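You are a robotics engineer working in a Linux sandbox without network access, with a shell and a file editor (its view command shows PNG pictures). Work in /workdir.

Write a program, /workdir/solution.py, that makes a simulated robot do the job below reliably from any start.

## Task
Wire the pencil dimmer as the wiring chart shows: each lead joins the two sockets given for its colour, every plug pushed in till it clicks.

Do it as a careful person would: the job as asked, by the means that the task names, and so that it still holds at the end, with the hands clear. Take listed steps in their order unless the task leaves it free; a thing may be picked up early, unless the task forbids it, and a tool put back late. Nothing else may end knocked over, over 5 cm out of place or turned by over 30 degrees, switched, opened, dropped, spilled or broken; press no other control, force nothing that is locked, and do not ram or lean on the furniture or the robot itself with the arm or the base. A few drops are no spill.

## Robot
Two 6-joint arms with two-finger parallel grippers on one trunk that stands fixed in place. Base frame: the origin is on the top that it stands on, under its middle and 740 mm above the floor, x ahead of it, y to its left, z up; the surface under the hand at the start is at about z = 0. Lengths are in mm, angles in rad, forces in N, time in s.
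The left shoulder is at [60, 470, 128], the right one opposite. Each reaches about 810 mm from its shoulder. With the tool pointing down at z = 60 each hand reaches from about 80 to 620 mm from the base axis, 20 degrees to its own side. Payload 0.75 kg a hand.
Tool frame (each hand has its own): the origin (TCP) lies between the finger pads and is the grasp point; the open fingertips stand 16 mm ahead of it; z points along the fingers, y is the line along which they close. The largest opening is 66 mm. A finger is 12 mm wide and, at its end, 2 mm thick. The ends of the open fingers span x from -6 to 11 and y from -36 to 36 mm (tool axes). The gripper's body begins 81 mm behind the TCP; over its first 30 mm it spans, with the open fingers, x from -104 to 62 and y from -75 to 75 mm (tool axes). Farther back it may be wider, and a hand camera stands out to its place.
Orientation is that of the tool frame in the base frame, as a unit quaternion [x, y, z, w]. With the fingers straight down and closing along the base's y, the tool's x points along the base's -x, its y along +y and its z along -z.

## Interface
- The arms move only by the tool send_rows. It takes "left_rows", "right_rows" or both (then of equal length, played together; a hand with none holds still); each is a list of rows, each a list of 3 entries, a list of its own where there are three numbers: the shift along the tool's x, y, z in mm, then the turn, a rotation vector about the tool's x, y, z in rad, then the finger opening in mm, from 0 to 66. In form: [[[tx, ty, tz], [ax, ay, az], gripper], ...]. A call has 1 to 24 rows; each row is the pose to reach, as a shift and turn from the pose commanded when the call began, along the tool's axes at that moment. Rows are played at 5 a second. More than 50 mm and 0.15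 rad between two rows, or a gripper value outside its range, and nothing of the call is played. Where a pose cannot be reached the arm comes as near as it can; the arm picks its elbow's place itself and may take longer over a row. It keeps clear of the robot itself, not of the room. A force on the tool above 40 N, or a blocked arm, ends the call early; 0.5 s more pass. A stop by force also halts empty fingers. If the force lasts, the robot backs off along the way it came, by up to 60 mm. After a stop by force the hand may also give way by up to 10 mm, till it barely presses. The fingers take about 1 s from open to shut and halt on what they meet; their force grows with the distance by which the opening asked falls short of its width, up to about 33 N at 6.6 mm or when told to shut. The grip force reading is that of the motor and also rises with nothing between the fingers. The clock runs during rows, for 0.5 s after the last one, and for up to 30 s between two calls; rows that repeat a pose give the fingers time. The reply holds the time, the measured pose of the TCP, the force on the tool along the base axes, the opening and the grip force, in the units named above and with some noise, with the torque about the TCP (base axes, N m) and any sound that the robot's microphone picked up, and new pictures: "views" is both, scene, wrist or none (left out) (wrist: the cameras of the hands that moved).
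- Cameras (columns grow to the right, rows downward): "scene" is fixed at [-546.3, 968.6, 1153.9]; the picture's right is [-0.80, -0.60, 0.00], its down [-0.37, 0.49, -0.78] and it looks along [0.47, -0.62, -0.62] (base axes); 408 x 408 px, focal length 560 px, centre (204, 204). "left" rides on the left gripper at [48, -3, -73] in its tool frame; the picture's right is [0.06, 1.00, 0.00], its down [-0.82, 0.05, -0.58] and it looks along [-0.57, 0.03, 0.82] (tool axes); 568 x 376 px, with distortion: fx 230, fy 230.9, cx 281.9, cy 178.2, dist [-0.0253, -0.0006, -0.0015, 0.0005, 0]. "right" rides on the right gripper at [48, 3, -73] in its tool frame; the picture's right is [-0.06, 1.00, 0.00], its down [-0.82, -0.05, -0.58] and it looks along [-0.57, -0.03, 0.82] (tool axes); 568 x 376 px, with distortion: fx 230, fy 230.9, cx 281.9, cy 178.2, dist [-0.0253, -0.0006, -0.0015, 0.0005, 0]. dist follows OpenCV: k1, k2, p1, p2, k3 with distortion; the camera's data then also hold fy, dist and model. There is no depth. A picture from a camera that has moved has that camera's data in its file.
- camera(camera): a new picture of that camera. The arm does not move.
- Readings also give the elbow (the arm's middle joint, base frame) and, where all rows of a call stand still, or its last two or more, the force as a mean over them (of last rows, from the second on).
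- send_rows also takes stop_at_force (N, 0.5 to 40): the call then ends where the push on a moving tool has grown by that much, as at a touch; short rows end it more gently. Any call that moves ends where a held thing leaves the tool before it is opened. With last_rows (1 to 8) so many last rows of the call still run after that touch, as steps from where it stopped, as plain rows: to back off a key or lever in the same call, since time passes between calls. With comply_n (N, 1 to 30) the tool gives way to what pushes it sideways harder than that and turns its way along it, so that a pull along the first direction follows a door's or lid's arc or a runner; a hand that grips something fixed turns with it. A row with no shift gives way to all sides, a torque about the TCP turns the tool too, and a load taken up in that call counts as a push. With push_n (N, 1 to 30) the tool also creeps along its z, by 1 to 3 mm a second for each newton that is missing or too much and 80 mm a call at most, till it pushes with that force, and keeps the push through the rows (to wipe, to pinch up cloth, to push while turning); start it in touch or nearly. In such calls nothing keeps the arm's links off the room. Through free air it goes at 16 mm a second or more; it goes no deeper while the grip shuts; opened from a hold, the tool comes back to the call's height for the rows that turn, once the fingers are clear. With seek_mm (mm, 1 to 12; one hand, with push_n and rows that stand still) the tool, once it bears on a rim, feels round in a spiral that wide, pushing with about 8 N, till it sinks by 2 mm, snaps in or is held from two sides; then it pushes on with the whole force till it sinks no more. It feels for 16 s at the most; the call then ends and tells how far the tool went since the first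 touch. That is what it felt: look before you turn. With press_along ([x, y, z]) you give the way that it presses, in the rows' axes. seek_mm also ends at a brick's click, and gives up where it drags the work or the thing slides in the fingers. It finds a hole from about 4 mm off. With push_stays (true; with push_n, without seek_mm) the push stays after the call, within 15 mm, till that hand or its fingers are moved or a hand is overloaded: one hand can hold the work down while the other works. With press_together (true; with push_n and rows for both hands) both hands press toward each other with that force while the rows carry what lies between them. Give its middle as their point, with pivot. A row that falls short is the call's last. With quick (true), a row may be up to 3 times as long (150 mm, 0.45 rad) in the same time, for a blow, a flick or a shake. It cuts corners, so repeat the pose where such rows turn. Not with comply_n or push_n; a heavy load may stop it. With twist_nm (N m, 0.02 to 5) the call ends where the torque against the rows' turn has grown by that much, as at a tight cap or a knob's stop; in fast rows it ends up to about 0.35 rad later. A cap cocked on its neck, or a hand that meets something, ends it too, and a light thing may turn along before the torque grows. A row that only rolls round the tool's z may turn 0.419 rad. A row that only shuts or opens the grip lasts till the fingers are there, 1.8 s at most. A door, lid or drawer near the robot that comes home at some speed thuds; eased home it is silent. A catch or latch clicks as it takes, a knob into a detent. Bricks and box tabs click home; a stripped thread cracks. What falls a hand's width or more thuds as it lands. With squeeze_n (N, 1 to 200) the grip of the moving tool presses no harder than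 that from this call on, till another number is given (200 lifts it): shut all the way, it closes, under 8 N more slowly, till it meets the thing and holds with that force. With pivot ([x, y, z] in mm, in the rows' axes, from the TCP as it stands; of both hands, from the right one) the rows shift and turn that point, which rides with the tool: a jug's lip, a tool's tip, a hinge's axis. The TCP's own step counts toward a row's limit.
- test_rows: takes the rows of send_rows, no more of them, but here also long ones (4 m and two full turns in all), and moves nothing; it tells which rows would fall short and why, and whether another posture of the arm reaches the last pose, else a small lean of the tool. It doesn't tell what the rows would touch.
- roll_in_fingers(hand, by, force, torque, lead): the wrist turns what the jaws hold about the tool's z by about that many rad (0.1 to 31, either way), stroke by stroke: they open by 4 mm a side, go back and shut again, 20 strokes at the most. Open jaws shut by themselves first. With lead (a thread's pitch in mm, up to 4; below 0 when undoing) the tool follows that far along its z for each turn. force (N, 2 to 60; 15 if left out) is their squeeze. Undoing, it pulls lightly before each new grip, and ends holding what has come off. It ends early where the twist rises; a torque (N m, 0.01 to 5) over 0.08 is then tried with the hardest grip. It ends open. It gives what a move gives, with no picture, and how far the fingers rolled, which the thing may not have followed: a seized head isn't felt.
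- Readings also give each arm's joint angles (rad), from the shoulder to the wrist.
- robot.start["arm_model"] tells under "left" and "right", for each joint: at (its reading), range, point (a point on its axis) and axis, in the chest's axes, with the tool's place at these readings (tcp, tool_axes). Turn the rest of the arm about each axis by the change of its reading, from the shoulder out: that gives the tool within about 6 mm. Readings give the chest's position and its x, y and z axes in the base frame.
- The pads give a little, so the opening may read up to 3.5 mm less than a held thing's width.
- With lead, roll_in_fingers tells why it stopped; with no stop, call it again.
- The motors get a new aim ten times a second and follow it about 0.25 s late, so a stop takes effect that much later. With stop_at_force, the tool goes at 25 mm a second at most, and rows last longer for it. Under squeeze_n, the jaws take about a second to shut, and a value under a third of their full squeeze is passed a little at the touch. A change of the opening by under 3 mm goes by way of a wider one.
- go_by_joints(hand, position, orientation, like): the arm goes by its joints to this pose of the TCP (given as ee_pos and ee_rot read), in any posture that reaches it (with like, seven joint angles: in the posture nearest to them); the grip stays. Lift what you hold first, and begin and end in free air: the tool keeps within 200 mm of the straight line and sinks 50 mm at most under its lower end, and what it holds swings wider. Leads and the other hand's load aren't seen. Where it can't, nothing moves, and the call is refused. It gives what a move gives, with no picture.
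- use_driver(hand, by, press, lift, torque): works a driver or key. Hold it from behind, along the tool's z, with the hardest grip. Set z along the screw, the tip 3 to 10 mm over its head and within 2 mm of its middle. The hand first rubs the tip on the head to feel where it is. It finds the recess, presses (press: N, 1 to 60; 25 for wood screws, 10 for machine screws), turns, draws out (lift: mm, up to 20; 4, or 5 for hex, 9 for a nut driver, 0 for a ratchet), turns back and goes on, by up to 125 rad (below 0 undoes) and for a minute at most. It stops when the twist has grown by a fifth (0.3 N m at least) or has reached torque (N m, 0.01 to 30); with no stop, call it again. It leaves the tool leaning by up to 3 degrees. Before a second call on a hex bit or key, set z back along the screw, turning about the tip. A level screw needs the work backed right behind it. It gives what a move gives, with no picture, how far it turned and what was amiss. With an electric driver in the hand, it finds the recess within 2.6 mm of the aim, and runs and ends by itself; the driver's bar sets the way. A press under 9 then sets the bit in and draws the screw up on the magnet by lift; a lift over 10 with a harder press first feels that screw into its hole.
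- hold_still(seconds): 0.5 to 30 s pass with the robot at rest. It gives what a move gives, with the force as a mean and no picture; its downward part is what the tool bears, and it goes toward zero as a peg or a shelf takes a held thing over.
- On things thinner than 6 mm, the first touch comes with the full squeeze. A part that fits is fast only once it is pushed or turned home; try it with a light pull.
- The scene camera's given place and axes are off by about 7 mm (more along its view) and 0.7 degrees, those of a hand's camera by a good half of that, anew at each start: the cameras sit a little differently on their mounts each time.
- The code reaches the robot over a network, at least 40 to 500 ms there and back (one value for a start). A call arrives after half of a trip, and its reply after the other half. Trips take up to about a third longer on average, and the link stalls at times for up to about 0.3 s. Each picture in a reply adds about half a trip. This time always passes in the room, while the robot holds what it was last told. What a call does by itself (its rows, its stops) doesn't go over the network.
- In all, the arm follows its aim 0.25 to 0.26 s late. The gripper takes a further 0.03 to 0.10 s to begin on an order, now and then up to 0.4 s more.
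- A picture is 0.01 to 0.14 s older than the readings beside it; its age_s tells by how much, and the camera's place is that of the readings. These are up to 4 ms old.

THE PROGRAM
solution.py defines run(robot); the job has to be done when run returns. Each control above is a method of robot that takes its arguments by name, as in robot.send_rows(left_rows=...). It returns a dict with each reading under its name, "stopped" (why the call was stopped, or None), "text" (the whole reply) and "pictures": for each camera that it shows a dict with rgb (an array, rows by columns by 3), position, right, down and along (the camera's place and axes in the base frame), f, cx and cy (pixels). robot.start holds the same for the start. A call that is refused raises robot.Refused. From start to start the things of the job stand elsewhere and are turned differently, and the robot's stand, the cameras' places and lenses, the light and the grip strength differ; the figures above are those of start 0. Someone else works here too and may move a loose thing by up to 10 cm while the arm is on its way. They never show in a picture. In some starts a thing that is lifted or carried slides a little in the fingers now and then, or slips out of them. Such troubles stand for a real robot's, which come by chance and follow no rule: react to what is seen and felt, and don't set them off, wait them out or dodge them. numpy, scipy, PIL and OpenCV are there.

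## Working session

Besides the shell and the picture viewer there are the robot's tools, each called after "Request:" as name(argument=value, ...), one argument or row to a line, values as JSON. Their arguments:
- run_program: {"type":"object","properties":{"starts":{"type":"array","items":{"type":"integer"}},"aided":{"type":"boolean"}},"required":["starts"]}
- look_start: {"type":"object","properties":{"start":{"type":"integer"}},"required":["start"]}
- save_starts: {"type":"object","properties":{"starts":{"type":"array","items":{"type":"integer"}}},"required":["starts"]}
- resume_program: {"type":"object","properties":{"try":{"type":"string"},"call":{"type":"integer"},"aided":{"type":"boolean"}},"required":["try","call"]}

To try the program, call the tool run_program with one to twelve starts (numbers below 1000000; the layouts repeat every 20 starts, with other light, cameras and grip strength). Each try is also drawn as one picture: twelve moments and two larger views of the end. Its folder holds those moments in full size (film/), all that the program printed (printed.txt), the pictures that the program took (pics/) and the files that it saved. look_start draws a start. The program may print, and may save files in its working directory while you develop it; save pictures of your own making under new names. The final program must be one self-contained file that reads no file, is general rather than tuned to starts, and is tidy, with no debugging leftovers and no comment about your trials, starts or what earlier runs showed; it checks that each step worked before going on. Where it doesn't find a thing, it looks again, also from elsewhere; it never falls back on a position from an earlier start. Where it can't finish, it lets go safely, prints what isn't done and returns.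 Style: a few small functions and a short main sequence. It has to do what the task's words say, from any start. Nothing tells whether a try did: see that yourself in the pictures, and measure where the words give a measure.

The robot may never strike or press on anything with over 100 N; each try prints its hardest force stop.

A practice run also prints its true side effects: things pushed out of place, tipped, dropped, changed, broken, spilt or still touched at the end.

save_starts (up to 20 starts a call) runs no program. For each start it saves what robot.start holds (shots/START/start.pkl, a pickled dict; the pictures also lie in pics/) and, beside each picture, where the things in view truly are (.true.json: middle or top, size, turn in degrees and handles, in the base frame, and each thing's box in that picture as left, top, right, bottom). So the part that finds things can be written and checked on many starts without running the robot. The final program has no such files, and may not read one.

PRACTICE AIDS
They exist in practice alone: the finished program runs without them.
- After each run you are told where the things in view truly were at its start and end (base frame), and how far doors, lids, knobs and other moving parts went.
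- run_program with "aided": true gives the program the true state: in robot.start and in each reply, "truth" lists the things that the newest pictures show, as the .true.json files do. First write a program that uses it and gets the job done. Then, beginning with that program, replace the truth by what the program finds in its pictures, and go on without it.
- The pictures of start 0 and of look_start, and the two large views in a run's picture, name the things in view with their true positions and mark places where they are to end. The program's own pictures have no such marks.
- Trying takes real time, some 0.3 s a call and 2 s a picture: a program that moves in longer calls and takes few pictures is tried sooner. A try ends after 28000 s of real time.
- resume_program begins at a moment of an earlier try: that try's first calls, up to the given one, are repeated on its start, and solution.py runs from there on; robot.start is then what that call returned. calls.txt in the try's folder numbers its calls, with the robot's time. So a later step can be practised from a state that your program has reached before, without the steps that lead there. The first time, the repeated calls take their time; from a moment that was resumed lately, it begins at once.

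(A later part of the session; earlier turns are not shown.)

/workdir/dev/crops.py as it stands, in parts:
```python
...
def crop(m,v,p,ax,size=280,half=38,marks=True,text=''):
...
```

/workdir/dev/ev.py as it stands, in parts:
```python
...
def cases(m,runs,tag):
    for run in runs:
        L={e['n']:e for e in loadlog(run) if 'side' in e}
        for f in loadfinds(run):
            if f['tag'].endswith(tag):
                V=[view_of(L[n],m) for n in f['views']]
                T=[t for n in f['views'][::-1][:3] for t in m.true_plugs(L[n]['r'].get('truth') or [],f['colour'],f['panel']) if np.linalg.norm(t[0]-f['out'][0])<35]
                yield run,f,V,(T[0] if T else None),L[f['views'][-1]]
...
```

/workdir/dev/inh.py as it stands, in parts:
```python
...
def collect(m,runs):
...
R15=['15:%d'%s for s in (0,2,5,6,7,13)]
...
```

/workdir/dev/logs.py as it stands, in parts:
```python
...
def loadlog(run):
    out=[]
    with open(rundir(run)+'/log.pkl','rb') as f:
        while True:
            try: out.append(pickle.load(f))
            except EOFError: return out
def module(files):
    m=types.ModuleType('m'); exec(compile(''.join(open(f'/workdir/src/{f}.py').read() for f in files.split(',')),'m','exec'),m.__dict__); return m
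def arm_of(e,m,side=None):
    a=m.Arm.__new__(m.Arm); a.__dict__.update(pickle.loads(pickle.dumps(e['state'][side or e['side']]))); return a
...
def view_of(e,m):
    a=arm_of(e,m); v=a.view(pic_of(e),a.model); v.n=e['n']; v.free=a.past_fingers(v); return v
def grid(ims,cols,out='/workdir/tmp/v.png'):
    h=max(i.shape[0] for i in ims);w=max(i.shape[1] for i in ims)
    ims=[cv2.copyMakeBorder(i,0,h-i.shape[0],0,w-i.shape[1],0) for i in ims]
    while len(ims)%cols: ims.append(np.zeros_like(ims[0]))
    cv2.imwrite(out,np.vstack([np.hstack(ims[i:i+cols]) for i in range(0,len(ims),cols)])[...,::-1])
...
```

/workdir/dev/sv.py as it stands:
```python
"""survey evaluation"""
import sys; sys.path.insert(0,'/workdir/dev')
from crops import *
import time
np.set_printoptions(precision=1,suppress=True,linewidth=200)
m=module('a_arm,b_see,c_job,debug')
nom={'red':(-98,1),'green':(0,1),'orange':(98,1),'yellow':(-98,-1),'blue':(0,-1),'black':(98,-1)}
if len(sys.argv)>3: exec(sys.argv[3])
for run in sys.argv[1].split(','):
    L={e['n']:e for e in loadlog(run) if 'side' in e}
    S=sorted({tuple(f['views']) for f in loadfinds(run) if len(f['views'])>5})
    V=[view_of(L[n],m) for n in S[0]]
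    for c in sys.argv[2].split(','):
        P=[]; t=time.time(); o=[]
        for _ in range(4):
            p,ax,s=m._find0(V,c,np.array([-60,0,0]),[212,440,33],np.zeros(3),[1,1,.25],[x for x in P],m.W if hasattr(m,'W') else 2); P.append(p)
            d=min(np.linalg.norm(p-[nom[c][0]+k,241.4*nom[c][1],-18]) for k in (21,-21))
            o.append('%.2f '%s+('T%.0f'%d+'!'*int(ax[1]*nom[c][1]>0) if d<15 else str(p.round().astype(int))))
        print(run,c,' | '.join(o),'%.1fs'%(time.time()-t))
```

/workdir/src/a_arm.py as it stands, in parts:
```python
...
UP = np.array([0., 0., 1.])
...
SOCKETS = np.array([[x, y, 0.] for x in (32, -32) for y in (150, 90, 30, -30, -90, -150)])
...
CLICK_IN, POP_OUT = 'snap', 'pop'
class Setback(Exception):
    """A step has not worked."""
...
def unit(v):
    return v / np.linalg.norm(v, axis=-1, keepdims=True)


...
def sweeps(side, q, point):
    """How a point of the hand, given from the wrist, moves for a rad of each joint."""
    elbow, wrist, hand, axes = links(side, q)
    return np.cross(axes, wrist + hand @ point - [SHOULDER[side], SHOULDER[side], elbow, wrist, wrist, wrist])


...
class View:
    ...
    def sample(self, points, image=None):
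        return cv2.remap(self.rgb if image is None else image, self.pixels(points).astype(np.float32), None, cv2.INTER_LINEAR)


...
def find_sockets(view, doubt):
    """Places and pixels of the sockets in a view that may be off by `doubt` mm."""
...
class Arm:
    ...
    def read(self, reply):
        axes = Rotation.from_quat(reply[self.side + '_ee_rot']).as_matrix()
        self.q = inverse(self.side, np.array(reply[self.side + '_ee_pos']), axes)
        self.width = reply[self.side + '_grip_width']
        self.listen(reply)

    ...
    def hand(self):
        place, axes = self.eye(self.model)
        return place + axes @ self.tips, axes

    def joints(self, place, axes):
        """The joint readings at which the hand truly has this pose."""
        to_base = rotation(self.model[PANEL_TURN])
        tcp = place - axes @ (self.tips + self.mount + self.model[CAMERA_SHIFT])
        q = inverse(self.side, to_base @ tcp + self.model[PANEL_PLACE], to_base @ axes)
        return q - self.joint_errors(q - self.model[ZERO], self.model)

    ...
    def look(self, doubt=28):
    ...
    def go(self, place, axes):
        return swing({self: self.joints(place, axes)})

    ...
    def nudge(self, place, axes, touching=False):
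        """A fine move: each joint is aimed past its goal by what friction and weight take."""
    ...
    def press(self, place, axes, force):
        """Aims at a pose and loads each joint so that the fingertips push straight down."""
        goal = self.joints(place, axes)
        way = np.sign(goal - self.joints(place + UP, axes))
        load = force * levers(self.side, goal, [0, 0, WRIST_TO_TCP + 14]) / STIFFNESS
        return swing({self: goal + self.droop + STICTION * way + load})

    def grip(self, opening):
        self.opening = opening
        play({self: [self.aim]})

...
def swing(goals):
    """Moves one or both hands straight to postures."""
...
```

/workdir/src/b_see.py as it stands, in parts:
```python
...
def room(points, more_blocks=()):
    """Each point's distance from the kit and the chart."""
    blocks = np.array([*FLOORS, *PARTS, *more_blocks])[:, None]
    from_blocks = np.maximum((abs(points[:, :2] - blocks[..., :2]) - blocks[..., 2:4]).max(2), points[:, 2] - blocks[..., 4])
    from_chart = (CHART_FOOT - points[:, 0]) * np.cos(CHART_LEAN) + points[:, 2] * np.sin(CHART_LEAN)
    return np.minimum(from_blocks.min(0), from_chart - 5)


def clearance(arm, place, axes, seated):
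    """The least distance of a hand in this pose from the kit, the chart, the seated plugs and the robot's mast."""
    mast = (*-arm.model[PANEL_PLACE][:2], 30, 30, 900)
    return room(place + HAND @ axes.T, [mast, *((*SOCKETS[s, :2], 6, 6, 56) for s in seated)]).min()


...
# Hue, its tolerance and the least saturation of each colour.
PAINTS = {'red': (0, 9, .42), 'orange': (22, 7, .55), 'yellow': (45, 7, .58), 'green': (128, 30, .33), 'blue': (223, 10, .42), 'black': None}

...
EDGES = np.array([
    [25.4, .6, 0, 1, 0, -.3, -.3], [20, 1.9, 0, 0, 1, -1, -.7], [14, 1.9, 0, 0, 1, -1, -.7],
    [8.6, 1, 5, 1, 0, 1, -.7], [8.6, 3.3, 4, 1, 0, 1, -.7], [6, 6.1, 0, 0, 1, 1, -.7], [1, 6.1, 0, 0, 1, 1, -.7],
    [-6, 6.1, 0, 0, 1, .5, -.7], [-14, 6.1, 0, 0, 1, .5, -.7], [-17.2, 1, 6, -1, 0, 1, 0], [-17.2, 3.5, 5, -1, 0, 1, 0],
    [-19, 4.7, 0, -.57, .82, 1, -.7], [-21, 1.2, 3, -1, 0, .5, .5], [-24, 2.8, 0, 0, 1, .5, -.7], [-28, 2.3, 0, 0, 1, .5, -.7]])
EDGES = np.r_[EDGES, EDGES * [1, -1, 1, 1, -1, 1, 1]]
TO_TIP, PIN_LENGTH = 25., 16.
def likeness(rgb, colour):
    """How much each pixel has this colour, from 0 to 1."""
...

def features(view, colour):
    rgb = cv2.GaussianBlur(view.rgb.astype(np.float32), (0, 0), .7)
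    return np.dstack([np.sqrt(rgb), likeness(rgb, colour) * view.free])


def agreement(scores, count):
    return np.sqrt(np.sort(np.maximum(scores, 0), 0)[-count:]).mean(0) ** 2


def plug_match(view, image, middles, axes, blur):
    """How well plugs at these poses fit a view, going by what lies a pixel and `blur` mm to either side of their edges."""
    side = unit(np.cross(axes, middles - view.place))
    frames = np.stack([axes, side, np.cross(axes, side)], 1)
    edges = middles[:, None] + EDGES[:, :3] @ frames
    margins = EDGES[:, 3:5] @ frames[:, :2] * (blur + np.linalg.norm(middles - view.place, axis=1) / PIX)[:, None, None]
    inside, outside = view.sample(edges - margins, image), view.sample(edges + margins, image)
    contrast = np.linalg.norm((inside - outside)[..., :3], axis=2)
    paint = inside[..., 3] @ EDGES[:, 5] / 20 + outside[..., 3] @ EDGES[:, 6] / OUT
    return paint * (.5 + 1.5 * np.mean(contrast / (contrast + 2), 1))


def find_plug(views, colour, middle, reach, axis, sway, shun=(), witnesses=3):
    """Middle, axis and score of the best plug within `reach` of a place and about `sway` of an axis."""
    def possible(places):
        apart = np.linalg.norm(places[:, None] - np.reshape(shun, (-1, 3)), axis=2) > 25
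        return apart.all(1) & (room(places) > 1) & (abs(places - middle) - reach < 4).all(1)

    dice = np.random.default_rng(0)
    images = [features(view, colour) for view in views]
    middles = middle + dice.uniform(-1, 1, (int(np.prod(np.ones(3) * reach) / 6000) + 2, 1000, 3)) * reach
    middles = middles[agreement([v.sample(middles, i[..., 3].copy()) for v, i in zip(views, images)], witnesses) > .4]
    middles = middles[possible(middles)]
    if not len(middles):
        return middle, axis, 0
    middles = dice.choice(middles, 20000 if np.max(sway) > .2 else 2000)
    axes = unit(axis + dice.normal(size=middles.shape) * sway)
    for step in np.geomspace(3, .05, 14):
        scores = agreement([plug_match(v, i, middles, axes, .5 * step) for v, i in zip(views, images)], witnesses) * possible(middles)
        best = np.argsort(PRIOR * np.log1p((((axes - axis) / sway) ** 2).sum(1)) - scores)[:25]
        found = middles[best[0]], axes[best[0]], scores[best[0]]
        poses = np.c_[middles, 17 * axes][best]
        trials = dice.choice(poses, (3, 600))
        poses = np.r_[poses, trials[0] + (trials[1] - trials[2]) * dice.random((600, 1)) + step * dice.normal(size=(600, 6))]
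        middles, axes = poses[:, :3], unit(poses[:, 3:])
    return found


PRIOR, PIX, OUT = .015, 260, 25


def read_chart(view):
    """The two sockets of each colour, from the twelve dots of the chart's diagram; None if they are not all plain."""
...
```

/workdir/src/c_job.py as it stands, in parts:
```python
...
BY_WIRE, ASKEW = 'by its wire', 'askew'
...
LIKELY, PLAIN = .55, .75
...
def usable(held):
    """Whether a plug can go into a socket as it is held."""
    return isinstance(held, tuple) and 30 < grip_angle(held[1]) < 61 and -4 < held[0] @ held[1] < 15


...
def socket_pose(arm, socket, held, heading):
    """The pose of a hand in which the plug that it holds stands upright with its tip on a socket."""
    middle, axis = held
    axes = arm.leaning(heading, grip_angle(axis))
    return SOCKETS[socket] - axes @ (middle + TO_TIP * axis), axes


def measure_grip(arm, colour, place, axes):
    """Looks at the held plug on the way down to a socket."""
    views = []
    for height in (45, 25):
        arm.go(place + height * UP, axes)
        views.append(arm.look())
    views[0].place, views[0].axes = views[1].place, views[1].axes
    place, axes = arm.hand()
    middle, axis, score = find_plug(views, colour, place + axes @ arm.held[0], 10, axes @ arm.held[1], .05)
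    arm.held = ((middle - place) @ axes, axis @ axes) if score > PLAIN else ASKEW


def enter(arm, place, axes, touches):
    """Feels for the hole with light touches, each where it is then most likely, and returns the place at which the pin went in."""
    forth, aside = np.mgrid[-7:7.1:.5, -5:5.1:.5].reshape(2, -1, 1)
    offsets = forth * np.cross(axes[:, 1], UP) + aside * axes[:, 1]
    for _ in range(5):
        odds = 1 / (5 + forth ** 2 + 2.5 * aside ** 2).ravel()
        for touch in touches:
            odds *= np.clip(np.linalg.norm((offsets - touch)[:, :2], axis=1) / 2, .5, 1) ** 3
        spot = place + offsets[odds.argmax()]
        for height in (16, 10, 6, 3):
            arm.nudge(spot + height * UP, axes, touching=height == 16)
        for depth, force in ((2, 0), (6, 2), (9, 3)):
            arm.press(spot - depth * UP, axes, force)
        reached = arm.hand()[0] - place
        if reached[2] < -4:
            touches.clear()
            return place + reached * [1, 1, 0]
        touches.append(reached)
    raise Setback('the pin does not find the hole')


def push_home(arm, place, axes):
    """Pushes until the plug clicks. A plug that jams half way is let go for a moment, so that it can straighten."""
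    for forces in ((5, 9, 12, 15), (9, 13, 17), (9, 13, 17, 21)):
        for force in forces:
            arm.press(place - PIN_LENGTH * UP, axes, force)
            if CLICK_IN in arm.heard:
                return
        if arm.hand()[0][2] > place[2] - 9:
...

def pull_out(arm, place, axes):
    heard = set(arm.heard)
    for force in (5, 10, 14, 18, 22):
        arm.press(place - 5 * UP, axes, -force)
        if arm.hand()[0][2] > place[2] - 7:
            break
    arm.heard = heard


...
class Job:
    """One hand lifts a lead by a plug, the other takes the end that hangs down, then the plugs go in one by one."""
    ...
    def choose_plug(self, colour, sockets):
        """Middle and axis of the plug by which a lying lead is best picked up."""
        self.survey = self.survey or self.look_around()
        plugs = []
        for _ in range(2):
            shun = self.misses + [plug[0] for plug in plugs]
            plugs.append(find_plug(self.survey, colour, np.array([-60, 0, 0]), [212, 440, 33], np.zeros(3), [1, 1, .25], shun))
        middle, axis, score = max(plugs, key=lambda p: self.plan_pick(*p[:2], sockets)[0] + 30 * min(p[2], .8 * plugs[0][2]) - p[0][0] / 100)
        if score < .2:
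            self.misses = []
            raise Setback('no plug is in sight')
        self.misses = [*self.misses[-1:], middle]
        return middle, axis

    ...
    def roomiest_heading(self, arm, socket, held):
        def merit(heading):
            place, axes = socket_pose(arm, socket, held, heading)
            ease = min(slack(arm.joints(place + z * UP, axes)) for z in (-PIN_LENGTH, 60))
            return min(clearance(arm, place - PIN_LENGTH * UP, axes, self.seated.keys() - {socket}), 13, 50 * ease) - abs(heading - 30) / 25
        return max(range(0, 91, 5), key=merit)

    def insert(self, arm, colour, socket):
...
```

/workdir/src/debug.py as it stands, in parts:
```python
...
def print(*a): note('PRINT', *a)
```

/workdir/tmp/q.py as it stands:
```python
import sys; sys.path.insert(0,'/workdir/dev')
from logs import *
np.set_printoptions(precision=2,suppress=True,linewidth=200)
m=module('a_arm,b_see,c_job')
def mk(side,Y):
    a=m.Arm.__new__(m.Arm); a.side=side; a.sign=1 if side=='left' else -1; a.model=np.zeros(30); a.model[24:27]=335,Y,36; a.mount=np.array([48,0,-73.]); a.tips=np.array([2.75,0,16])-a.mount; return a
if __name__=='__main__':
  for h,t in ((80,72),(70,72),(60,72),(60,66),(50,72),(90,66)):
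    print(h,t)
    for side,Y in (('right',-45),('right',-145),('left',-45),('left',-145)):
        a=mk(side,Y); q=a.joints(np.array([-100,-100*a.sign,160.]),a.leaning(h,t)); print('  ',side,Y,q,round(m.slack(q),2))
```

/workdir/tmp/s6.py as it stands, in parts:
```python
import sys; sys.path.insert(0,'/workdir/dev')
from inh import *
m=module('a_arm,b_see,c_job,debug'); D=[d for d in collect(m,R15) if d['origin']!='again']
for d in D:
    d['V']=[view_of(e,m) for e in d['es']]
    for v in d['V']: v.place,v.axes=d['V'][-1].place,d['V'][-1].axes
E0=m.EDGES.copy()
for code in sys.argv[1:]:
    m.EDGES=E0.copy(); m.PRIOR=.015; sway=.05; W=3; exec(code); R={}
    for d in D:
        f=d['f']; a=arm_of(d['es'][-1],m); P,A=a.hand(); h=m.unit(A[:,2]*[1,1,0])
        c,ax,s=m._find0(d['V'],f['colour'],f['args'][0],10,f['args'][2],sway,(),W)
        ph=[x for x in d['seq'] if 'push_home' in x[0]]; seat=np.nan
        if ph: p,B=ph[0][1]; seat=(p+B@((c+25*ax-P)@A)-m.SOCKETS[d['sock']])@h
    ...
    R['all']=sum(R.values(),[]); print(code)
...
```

```bash
cd /workdir && cat > tmp/s7.py <<'E'
import sys; sys.path.insert(0,'/workdir/dev')
from inh import *
m=module('a_arm,b_see,c_job,debug'); D=collect(m,R15); E=[]; logs={}; ALL=[]
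for d in D:
    if not d['seq']: continue
    if d['run'] not in logs: logs={d['run']:{e['n']:e for e in loadlog(d['run'])}}
    L=logs[d['run']]; n=d['f']['views'][-1]; side=d['es'][-1]['side']
    a=arm_of(L[n+1],m,side); A=a.hand()[1]; hd=round(-a.sign*np.degrees(np.arctan2(A[1,2],A[0,2]))/5)*5
    place,axes=m.socket_pose(a,d['sock'],a.held,hd); B=np.array([m.unit(A[:,2]*[1,1,0]),A[:,1],m.UP]); rows=[]
    show=(d['run'],n) in (('15:2',109),('15:2',659),('15:7',398),('15:13',374))
    for k,z in enumerate((16,10,6,3,-2)):
        a=arm_of(L[n+1+k],m,side); q0=arm_of(L[n+k],m,side).q; g=a.joints(place+z*m.UP,axes); J=m.sweeps(side,g,[0,0,214]+a.held[0]+25*a.held[1])@B.T
        rows.append(np.r_[(a.q-g)*1000,(a.q-g)@J]); ALL.append((d['run'],side,k,g,q0,a.q,a.aim,a.droop,J))
        if show: print(d['run'],z,'want',((g-q0)*1000).round(),'err',((a.q-g)*1000).round(),'lag',((a.aim-a.q)*1000).round(),'droop',(a.droop*1000).round(),(a.q-g)@J)
    if show: print('  Jlat',J[:,1].round(),'Jfw',J[:,0].round())
    E.append(rows)
E=np.array(E); print(E.std(0)); pickle.dump(ALL,open('/workdir/tmp/nud.pkl','wb'))
E
python3 tmp/s7.py | tr -s ' ' | sed 's/\. / /g; s/\.\]/]/g'
```

```text
15:2 16 want [ -3 42 24 -194 17 200] err [-4 -6 5 -0 -8 3] lag [-3 14 8 6 4 -9] droop [ -5 -4 3 10 -9 -10] [-1.5 -0.8 -0.1]
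15:2 10 want [ 4 23 2 -69 17 70] err [ 0 -7 7 2 -5 5] lag [ -2 15 5 4 1 -11] droop [ -5 -4 3 10 -9 -10] [-2.6 0.3 -0.3]
15:2 6 want [ -0 19 -3 -46 12 41] err [ -0 -4 -1 15 -8 -20] lag [ -5 15 -8 -10 7 13] droop [ -5 -1 0 9 -7 -12] [-0.9 0.7 0.5]
15:2 3 want [ -0 13 4 -47 14 54] err [ -5 -6 5 -15 -6 13] lag [ 0 18 4 17 7 -17] droop [-5 1 1 6 -4 -8] [-1 -1 0.5]
15:2 -2 want [ 5 21 -0 -36 15 41] err [ -4 -7 4 12 -1 -17] lag [-4 22 3 -7 4 9] droop [ -5 3 -1 9 -1 -12] [-1.2 -2.7 0.8]
 Jlat [ 414 -34 -140 -32 -154 27] Jfw [ -91 -82 -360 -38 113 -0]
15:2 16 want [-15 45 23 66 36 -89] err [ -3 -0 -1 29 2 -27] lag [-4 5 8 -9 -4 8] droop [ -5 -7 -2 16 -8 -15] [ 1.7 -3.9 2.6]
15:2 10 want [ 3 23 7 11 11 -20] err [ 5 -5 1 42 -9 -28] lag [ -7 10 6 -22 7 9] droop [ -5 -7 -2 16 -8 -15] [ 1.7 -3.3 2.7]
15:2 6 want [ -5 20 2 -16 18 -2] err [ 5 -0 0 36 -3 -27] lag [-14 7 6 -27 4 11] droop [ -7 -5 -3 13 -4 -12] [ 2 -2.3 1.8]
15:2 3 want [ -5 12 2 -17 11 4] err [ 2 -1 -3 22 -5 -11] lag [-13 8 9 -17 7 6] droop [-9 -5 -3 10 -3 -9] [ 1.7 -2.7 1.8]
15:2 -2 want [ -2 20 7 8 17 -25] err [-3 0 -5 12 -2 -4] lag [-9 7 12 -2 5 -6] droop [-9 -5 -2 6 -1 -6] [ 1.7 -3.6 1.9]
 Jlat [366 51 215 -86 129 27] Jfw [ 113 -74 -327 48 111 -2]
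15:7 16 want [ -14 50 45 189 37 -213] err [ -2 -8 -3 -4 -12 9] lag [ -7 17 11 16 6 -18] droop [ -6 -3 -1 8 -11 -5] [-0.1 -3.8 2.6]
15:7 10 want [ 2 29 10 47 16 -60] err [-2 -4 -4 1 -5 6] lag [ -1 13 11 11 -1 -15] droop [ -6 -3 -1 8 -11 -5] [ 0.8 -2.6 2.2]
15:7 6 want [ 2 18 8 28 9 -40] err [-1 -2 -0 12 -7 -4] lag [-1 13 10 -0 3 -8] droop [-5 -2 0 8 -9 -8] [ 0.3 -2.6 1 ]
15:7 3 want [ 1 13 3 9 10 -21] err [ -1 -3 4 19 -7 -11] lag [ -2 15 5 -10 6 1] droop [-5 -1 0 5 -6 -6] [-0.6 -1.9 0.4]
15:7 -2 want [ 1 21 1 16 13 -30] err [-7 -5 1 5 4 -3] lag [-1 17 7 0 -3 -4] droop [-5 1 -1 1 -3 -3] [ 0 -2 2.3]
 Jlat [343 62 250 -58 170 26] Jfw [ 132 -75 -312 66 98 -1]
15:13 16 want [ 19 46 38 -123 5 145] err [ 2 -9 2 -1 -6 3] lag [ 5 16 5 -3 5 2] droop [ 4 -5 -2 -0 -6 1] [-0.6 1.8 1.9]
15:13 10 want [ -2 29 6 -30 -0 39] err [ 2 -9 0 1 -5 0] lag [-1 15 6 -5 -1 4] droop [ 4 -5 -2 -0 -6 1] [-0.5 2 2.1]
15:13 6 want [ -2 22 5 -23 1 28] err [ 3 -2 -2 1 -1 3] lag [-3 12 9 -6 -2 2] droop [ 4 -2 -2 -1 -6 1] [-0.2 2.1 1.1]
15:13 3 want [ -4 12 6 -17 -1 19] err [ 3 -5 5 -9 -7 9] lag [-3 16 2 4 -2 -5] droop [ 2 -1 -2 -1 -6 -0] [-1.1 1.7 0.3]
15:13 -2 want [ -3 23 1 -18 4 27] err [ 3 -9 1 3 -4 -8] lag [-5 22 5 -4 -6 8] droop [ 1 1 -4 2 -6 -4] [-0.9 1.8 2 ]
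 Jlat [ 288 -76 -329 -73 -188 21] Jfw [-173 -49 -221 -89 88 -0]
[[ 3.5 4.9 4.8 13.4 5.8 13.4 1.1 1.5 1.7]
 [ 2.9 4.2 3.8 13.4 5.3 12.9 1 1.4 1.5]
 [ 2 3 2.9 14.2 4.4 13.2 0.9 1.1 1.3]
 [ 1.7 2.9 2.7 9.5 3.8 9 0.7 0.8 1 ]
 [ 2.5 2.7 3 10.1 4.3 9.5 0.8 1 0.9]]
```

```bash
cd /workdir && python3 - <<'E'
p='src/b_see.py'; s=open(p).read()
old=s[s.index("def features"):s.index("def agreement")]
s=s.replace(old,'''def features(view, colour):
    """The smoothed picture, and where it has the colour."""
    rgb = cv2.GaussianBlur(view.rgb.astype(np.float32), (0, 0), .7)
    return rgb, likeness(rgb, colour) * view.free


''')
old=s[s.index("def plug_match"):s.index("def find_plug")]
s=s.replace(old,'''def plug_match(view, rgb, paint, middles, axes, blur):
    """How well plugs at these poses fit a view, going by colour and contrast at their edges, which may be `blur` mm off."""
    side = unit(np.cross(axes, middles - view.place))
    frames = np.stack([axes, side, np.cross(axes, side)], 1)
    edges, normals = middles[:, None] + EDGES[:, :3] @ frames, EDGES[:, 3:5] @ frames[:, :2]
    near = normals * (blur + np.linalg.norm(middles - view.place, axis=1) / 260)[:, None, None]
    contrast = np.linalg.norm(view.sample(edges - near, rgb) - view.sample(edges + near, rgb), axis=2)
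    inside, outside = (view.sample(edges + way * (blur + 1.1) * normals, paint) for way in (-1, 1))
    return (inside @ EDGES[:, 5] / 20 + outside @ EDGES[:, 6] / 25) * (.5 + 1.5 * np.mean(contrast / (contrast + 40), 1))


''')
s=s.replace("v.sample(middles, i[..., 3].copy()) for v, i in zip","v.sample(middles, paint) for v, (_, paint) in zip").replace("plug_match(v, i, middles","plug_match(v, *i, middles")
s=s.replace("PRIOR, PIX, OUT = .015, 260, 25\n\n\n","").replace("PRIOR * np.log1p",".015 * np.log1p")
s=s.replace("[25.4, .6","[25.5, .6").replace("[8.6,","[8.65,").replace("[-17.2,","[-17.3,").replace(", 6.1, 0,",", 6.13, 0,")
open(p,'w').write(s)

p='src/a_arm.py'; s=open(p).read()
s=s.replace("way = np.sign(goal - self.joints(place + UP, axes))","way = np.clip((goal - self.joints(place + UP, axes)) / .0005, -1, 1)")
open(p,'w').write(s)

p='src/c_job.py'; s=open(p).read()
old=s[s.index("def measure_grip"):s.index("def pull_out")]
s=s.replace(old,'''def measure_grip(arm, colour, place, axes):
    """Looks at the held plug on the way down to a socket. The pictures tell its tip well, its lean only roughly."""
    views = [arm.look()]
    for height in (50, 25):
        arm.go(place + height * UP, axes)
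        views.append(arm.look())
    for view in views:
        view.place, view.axes = views[-1].place, views[-1].axes
    (place, axes), (middle, axis) = arm.hand(), arm.held
    seen_middle, seen_axis, score = find_plug(views, colour, place + axes @ middle, 10, axes @ axis, .05)
    tip, seen_axis = (seen_middle + TO_TIP * seen_axis - place) @ axes, seen_axis @ axes
    axis = unit(axis + seen_axis) if np.linalg.norm(seen_axis - axis) < .17 else seen_axis
    arm.held = (tip - TO_TIP * axis, axis) if score > PLAIN else ASKEW


def touch(arm, spot, axes):
    """Sets the pin down and presses lightly. Returns where it first touched and whether it sank in."""
    for height in (14, 8, 5, 3, 2.5, 2, 1.5):
        arm.nudge(spot + height * UP, axes, touching=height == 14)
        if height <= 3 and np.linalg.norm((arm.hand()[0] - spot)[:2]) < .9:
            break
    arm.nudge(spot - 1.5 * UP, axes, touching=True)
    first = now = arm.hand()[0]
    for force in (4, 7, 7):
        arm.press(np.r_[spot[:2], now[2] - 1.5], axes, force)
        now = arm.hand()[0]
        if now[2] < first[2] - 4:
            return now, True
    return first, False


def enter(arm, place, axes, misses):
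    """Feels for the hole, each time where it is then most likely, and returns the place at which the pin went in."""
    forth, aside = np.mgrid[-7:7.1:.25, -5:5.1:.25].reshape(2, -1, 1)
    offsets = forth * np.cross(axes[:, 1], UP) + aside * axes[:, 1]
    for _ in range(5):
        odds = 1 / (6 + forth ** 2 + 2.5 * aside ** 2).ravel()
        for miss in misses:
            odds *= np.clip(np.linalg.norm((offsets - miss)[:, :2], axis=1) / 1.9, .5, 1) ** 3
        reached, sank = touch(arm, place + offsets[odds.argmax()], axes)
        if sank:
            misses.clear()
            return np.r_[reached[:2], place[2]]
        misses.append(reached - place)
    raise Setback('the pin does not find the hole')


def push_home(arm, place, axes):
    """Pushes until the plug jumps home with a click. One that binds is let go for a moment, so that it can straighten."""
    for forces in ((5, 9, 12, 15), (9, 13, 17), (9, 13, 17, 21)):
        for force in forces:
            height = arm.hand()[0][2]
            arm.press(place - PIN_LENGTH * UP, axes, force)
            if CLICK_IN in arm.heard and (height - arm.hand()[0][2] > 1.8 or force >= 17):
                return
        if arm.hand()[0][2] > place[2] - 9:
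            break
        swing({arm: arm.q})
        arm.grip(18)
        arm.grip(0)
        place = np.r_[arm.hand()[0][:2], place[2]]
        if arm.width < 8:
            break
    if CLICK_IN not in arm.heard:
        pull_out(arm, place, axes)
        raise Setback('the plug does not click')


''')
s=s.replace('''        measure_grip(arm, colour, place, axes)
        if not usable(arm.held) or abs(axes[:, 2] @ UP + arm.held[1][2]) > .06:''','''        measure_grip(arm, colour, place, axes)
        if len(self.touches) >= 15:
            arm.held, self.touches = ASKEW, []
        if not usable(arm.held) or abs(axes[:, 2] @ UP + arm.held[1][2]) > .08:''')
open(p,'w').write(s)
E
cat > tmp/s8.py <<'E'
import sys; sys.path.insert(0,'/workdir/dev')
from ev import *
m=module('a_arm,b_see,c_job,debug'); R={}
for run,f,V,T,e in cases(m,sys.argv[1].split(','),''):
    if len(V)>3: continue
    tag=f['tag'].split('.')[-1]
    if tag=='measure_grip':
        for v in V: v.place,v.axes=V[-1].place,V[-1].axes
    p,ax,s=m._find0(V,f['colour'],*f['args'])
    R.setdefault(tag+str(len(V)),[]).append((s,f['out'][2],f['colour'][:3],np.linalg.norm(p-T[0]) if T else -1))
for k,r in R.items(): print(k,len(r),' '.join('%.2f(%.2f %s %.0f)'%x for x in sorted(r)[:int(sys.argv[2])]).replace('0.','.'))
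E
(python3 tmp/s8.py 15:2,15:7 12 > tmp/o1 & (python3 tmp/s8.py 14:6,14:7 20; python3 dev/sv.py 15:0,15:5 black,orange "m.W=3") > tmp/o2; wait; cat tmp/o1 tmp/o2)
```

```text
pick_up2 11 .80(.71 ora 1) .92(.78 ora 1) 1.04(.88 yel 1) 1.04(.89 yel 1) 1.06(.89 blu 1) 1.09(.98 bla 1) 1.14(1.04 gre 1) 1.17(1.05 gre 1) 1.18(1.08 red 1) 1.19(1.09 bla -1) 1.22(1.06 blu 1)
pick_up1 11 .97(.81 ora 8) 1.11(.93 yel 3) 1.11(1.08 red 1) 1.13(1.08 gre 1) 1.14(.96 ora 7) 1.19(1.12 gre 1) 1.21(.99 yel 3) 1.24(1.05 blu 5) 1.27(1.08 bla 4) 1.32(1.19 blu 1) 1.33(1.22 bla -1)
sight2 37 .75(.69 blu 5) .76(.71 blu 3) .82(.77 blu 4) .85(.74 blu 1) .86(.76 blu 4) .86(.78 blu 6) .87(.76 blu 3) .88(.80 red 24) .90(.82 blu 6) .92(.86 blu 2) .93(.89 bla -1) .95(.83 blu 3)
take3 18 .79(.70 blu 2) .85(.71 blu 4) .97(.79 blu 1) 1.03(.88 blu 3) 1.06(.86 blu 2) 1.07(.86 blu 1) 1.17(1.00 yel 1) 1.18(.99 blu 1) 1.19(1.01 blu 1) 1.22(1.06 yel 1) 1.22(1.07 bla -1) 1.24(1.10 ora 1)
measure_grip2 39 .95(.56 blu 2) 1.00(.77 blu 2) 1.00(.82 blu 1) 1.06(.85 blu 1) 1.10(.81 blu 0) 1.12(.89 blu 2) 1.14(.90 blu 1) 1.15(.84 blu 1) 1.16(.87 blu 2) 1.18(1.00 gre 2) 1.20(.98 gre 1) 1.21(1.04 gre 1)
pick_up2 11 .00(.39 bla -1) .63(.63 bla -1) .65(.63 bla -1) .66(.64 bla -1) .67(.63 bla -1) .67(.63 bla -1) .84(.69 ora 1) .92(.75 ora 0) 1.07(.82 yel 1) 1.18(.83 gre 1) 1.22(.87 bla -1)
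pick_up1 5 .98(.79 ora 10) 1.04(.91 bla -1) 1.09(.89 ora 5) 1.11(.87 gre 2) 1.21(.93 yel 3)
sight2 32 .34(.25 bla -1) .38(.33 bla -1) .39(.44 bla -1) .46(.37 bla -1) .46(.40 bla -1) .53(.46 bla -1) .54(.53 bla -1) .58(.47 bla -1) .59(.50 bla -1) .60(.57 bla -1) .60(.50 bla -1) .69(.49 bla -1) .71(.55 ora 3) .72(.75 bla -1) .73(.54 ora 1) .73(.57 bla -1) .75(.72 bla -1) .76(.63 ora 20) 1.14(.75 bla -1) 1.16(.85 ora 1)
take3 9 .78(.60 ora 1) 1.14(.87 bla -1) 1.18(.77 gre 0) 1.18(.81 bla 2) 1.23(.87 ora 0) 1.30(.93 bla -1) 1.33(.98 ora 1) 1.35(.93 ora 1) 1.37(1.01 gre 1)
insert1 14 .59(.55 ora 7) .69(.63 bla -1) 1.23(1.12 ora 2) 1.24(1.09 gre 1) 1.25(1.13 gre 2) 1.26(1.11 ora 2) 1.28(1.16 ora 1) 1.28(1.04 gre 1) 1.29(1.15 gre 1) 1.32(1.31 ora 1) 1.33(1.22 ora 2) 1.36(1.30 ora 2) 1.37(1.29 bla -1) 1.39(1.40 bla -1)
15:0 black 0.82 T2 | 0.78 T3 | 0.75 [  59 -102   16] | 0.66 [  59 -139   12] 17.4s
15:0 orange 0.88 T2 | 0.83 T1 | 0.73 [100 235   0] | 0.69 [ 61 236   0] 13.7s
15:5 black 0.78 T4 | 0.76 T2 | 0.78 [156 -82  30] | 0.77 [  59 -102   17] 13.8s
15:5 orange 0.98 T1 | 0.93 T1 | 0.75 [102 236  -2] | 0.73 [ 61 235   1] 13.0s
```

```bash
cd /workdir && cat > tmp/s9.py <<'E'
import sys; sys.path.insert(0,'/workdir/dev')
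from ev import *
m=module('a_arm,b_see,c_job,debug'); ims=[]
for run,f,V,T,e in cases(m,sys.argv[1].split(','),'take'):
    if f['colour']!='blue' or f['out'][2]>.8: continue
    p,ax,s=m._find0(V,f['colour'],*f['args']); print(run,f['views'],round(s,2),p-T[0],[len(m.find_sockets(v,28)[0]) for v in V])
    for v in V:
        ims.append(crop(m,v,p,ax,size=220,text=run)); v.rgb=np.dstack([m.features(v,'blue')[1]*255]*3).astype(np.uint8); ims.append(crop(m,v,p,ax,size=220))
grid(ims[:24],6)
E
python3 tmp/s9.py 15:0,15:2,15:5
```

```text
15:0 [385, 387, 389] 0.81 [ 0.8  2.2 -0.6] [0, 1, 1]
15:0 [465, 467, 469] 0.83 [-0.3  1.5 -1.2] [0, 1, 0]
15:2 [540, 542, 544] 0.79 [ 1.3  1.8 -0.4] [0, 1, 0]
15:2 [635, 637, 639] 0.85 [ 1.9  3.8 -1.2] [0, 1, 0]
15:5 [489, 491, 493] 0.78 [-0.2  0.2 -0.5] [0, 1, 0]
```

View /workdir/tmp/v.png

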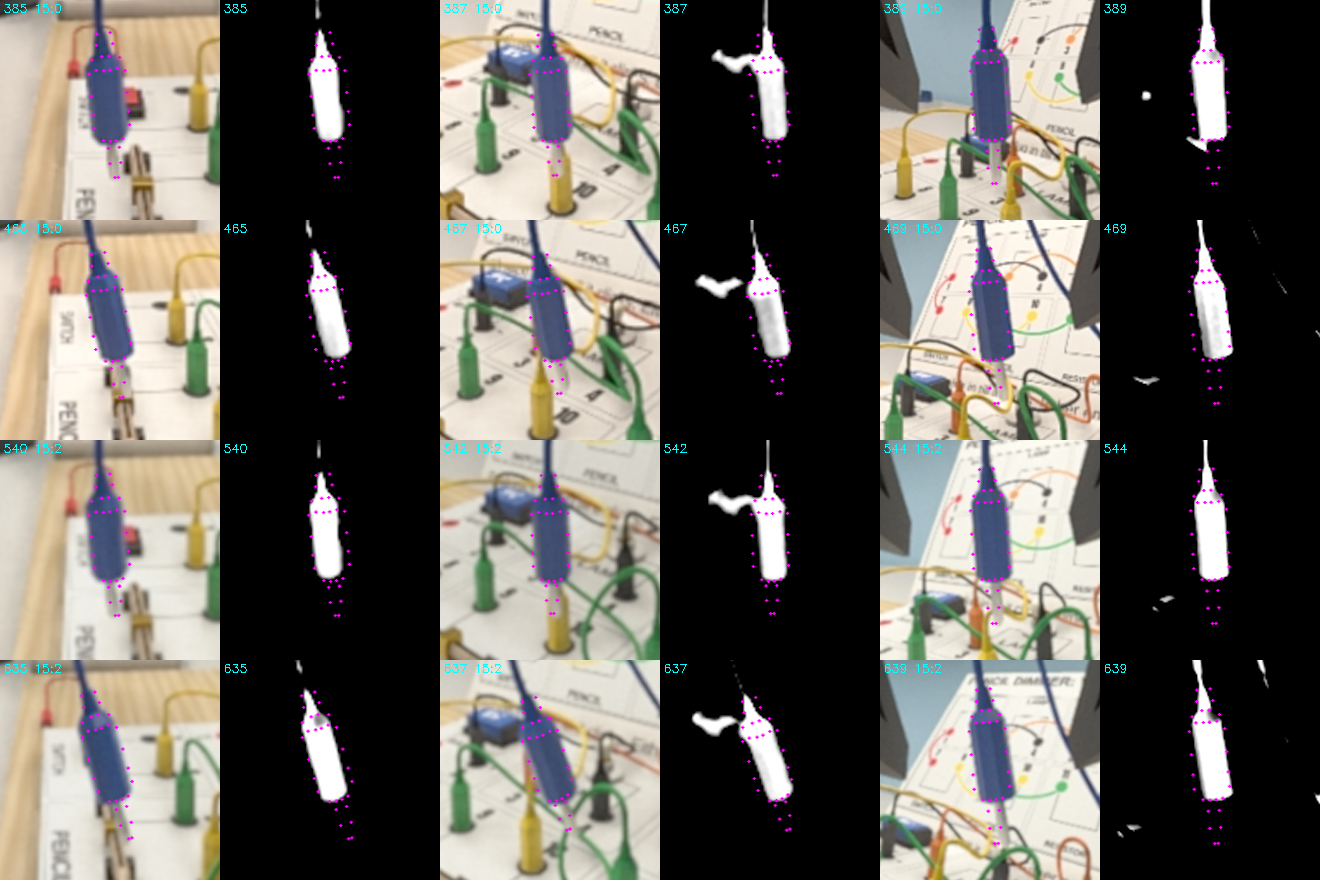

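```bash
cd /workdir && python3 - <<'E'
p='src/b_see.py'; s=open(p).read()
s=s.replace("'blue': (223, 10, .42)","'blue': (226, 11, .3)").replace("(room(places) > 1)","(room(places + 5 * UP) > 6)")
open(p,'w').write(s)
p='src/c_job.py'; s=open(p).read()
s=s.replace("np.array([-60, 0, 0]), [212, 440, 33]","np.array([-60, 0, -8]), [212, 440, 24]").replace("for _ in range(2):\n            shun","for _ in range(3):\n            shun")
s=s.replace("30 * min(p[2], .8 * plugs[0][2])","40 * min(p[2], .88 * best)").replace("        middle, axis, score = max(plugs,","        best = max(plug[2] for plug in plugs)\n        middle, axis, score = max(plugs,")
open(p,'w').write(s)
E
sed -i 's/np.array(\[-60,0,0\]),\[212,440,33\]/np.array([-60,0,-8]),[212,440,24]/; s/range(4)/range(3)/' dev/sv.py
(python3 tmp/s9.py 15:0,15:2,15:5 > tmp/o1; python3 tmp/s6.py pass >> tmp/o1 2>/dev/null;  python3 dev/sv.py 15:0,15:5 blue,yellow,red "m.W=3" >> tmp/o1) & python3 dev/sv.py 15:0,15:2,15:5,15:7 black,orange "m.W=3" > tmp/o2; wait; cat tmp/o1 tmp/o2
```

```text
15:0 [385, 387, 389] 1.05 [ 0.2  0.9 -0.3] [0, 1, 1]
15:0 [465, 467, 469] 1.1 [ 0.7  0.7 -0.7] [0, 1, 0]
15:2 [540, 542, 544] 1.03 [ 1.1  0.9 -0.3] [0, 1, 0]
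15:2 [635, 637, 639] 1.13 [ 1.2  2.1 -1. ] [0, 1, 0]
15:5 [489, 491, 493] 0.96 [-0.7 -1.2 -0.3] [0, 1, 0]
pass
  orange min 1.22 score  1.3±0.0 ang  0.4±1.6 seat -0.6±0.9 vsprior -0.9±1.3 mid -1.2±0.5
  black  min 1.13 score  1.3±0.1 ang  0.6±2.5 seat  0.1±1.3 vsprior -2.5±1.9 mid -0.7±0.0
  green  min 1.16 score  1.2±0.0 ang -0.4±1.4 seat -0.5±1.2 vsprior -2.2±1.1 mid -1.1±0.7
  yellow min 1.17 score  1.3±0.1 ang  0.0±0.8 seat -0.5±0.4 vsprior -1.4±0.8 mid -1.0±0.7
  blue   min 1.11 score  1.3±0.1 ang -1.5±1.6 seat  0.2±0.8 vsprior -3.3±1.3 mid -0.8±0.7
  red    min 1.24 score  1.3±0.0 ang  0.6±2.1 seat -0.5±0.7 vsprior -2.3±0.9 mid -1.1±0.6
  all    min 1.11 score  1.3±0.1 ang -0.2±1.9 seat -0.3±1.0 vsprior -2.2±1.5 mid -1.0±0.7
15:0 blue 1.18 T2 | 1.18 T2 | 0.69 [ -31 -233    1] 13.9s
15:0 yellow 0.98 T2 | 0.88 T2 | 0.65 [ -85 -232    5] 13.8s
15:0 red 1.27 T1 | 1.16 T1 | 0.68 [-84 232   3] 13.0s
15:5 blue 1.14 T1 | 1.15 T3 | 0.68 [ -30 -233    1] 12.5s
15:5 yellow 0.98 T1 | 0.89 T3 | 0.65 [ -84 -232    3] 12.4s
15:5 red 1.22 T2 | 1.19 T2 | 0.69 [-84 233   3] 12.5s
15:0 black 0.82 T2 | 0.78 T3 | 0.67 [  54 -103   19] 11.8s
15:0 orange 0.88 T1 | 0.83 T1 | 0.73 [100 236   0] 11.9s
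15:2 black 0.84 T2 | 0.76 T2 | 0.66 [ 156 -169  -12] 14.8s
15:2 orange 0.92 T1 | 0.88 T1 | 0.72 [102 241   0] 12.5s
15:5 black 0.77 T5 | 0.76 T2 | 0.69 [-32 -20  11] 12.1s
15:5 orange 0.98 T1 | 0.93 T1 | 0.75 [102 236  -2] 11.8s
15:7 black 1.05 T2 | 0.99 T2 | 0.72 [ -19 -151    1] 12.1s
15:7 orange 0.82 T2 | 0.78 T2 | 0.68 [102 241  -1] 11.6s
```

```bash
cd /workdir && cat > tmp/s10.py <<'E'
import sys; sys.path.insert(0,'/workdir/dev')
from logs import *
np.set_printoptions(precision=1,suppress=True,linewidth=200)
m=module('a_arm,b_see,c_job')
for r in sys.argv[1].split(','):
    L=loadlog(r)[:30]
    for side in ('left','right'):
        a=arm_of(L[-1],m,side); print(r,side,a.tips+a.mount-[2.75,0,16],[len(m.find_sockets(view_of(e,m),28)[0]) for e in L if e.get('side')==side and 'calib' in e['tag']],end=' | ')
    print()
E
python3 tmp/s10.py 15:0,15:2,15:5,15:6,15:7,15:13
cat > tmp/w2.py <<'E'
from q import *
J=m.Job.__new__(m.Job); J.seated={s:'x' for s in range(12)}
ax=np.array([np.sin(.87),0,np.cos(.87)]); held=6*ax-4*m.UP,ax
for s in range(12):
    a=mk('left' if m.SOCKETS[s,1]>0 else 'right',-95); h=J.roomiest_heading(a,s,held); p,R=m.socket_pose(a,s,held,h); print(s+1,h,round(m.clearance(a,p-16*m.UP,R,J.seated.keys()-{s})),end=' | ')
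E
cd tmp; python3 w2.py
```

```text
15:0 left [ 2.2 -1.4 -1.2] [10, 11, 9, 7, 4] | 15:0 right [ 0.5 -2.2  5.9] [10, 12, 9, 6, 4] | 
15:2 left [ 3.1 -5.5  0.6] [10, 11, 8, 7, 4] | 15:2 right [ 2.8 -3.4  1.7] [10, 12, 9, 6, 4] | 
15:5 left [-1.7  1.4  5.5] [11, 12, 9, 6, 4] | 15:5 right [ 5.7  1.  -3.2] [10, 11, 9, 6, 4] | 
15:6 left [  9.1  -3.2 -10.4] [8, 12, 9, 6, 4] | 15:6 right [-0.4  3.8 -0.3] [11, 11, 8, 7, 4] | 
15:7 left [-4.4 -4.7  1.4] [11, 11, 8, 6, 4] | 15:7 right [ 0.6 -0.3 -2.4] [11, 11, 10, 6, 4] | 
15:13 left [ 6.2 -0.4 -1.8] [9, 11, 9, 6, 4] | 15:13 right [ 0.7 -2.2 -7.7] [12, 12, 11, 7, 4] | 
1 70 13 | 2 25 5 | 3 25 5 | 4 25 5 | 5 25 5 | 6 60 16 | 7 45 12 | 8 30 14 | 9 5 13 | 10 5 13 | 11 25 15 | 12 15 14 | 
```

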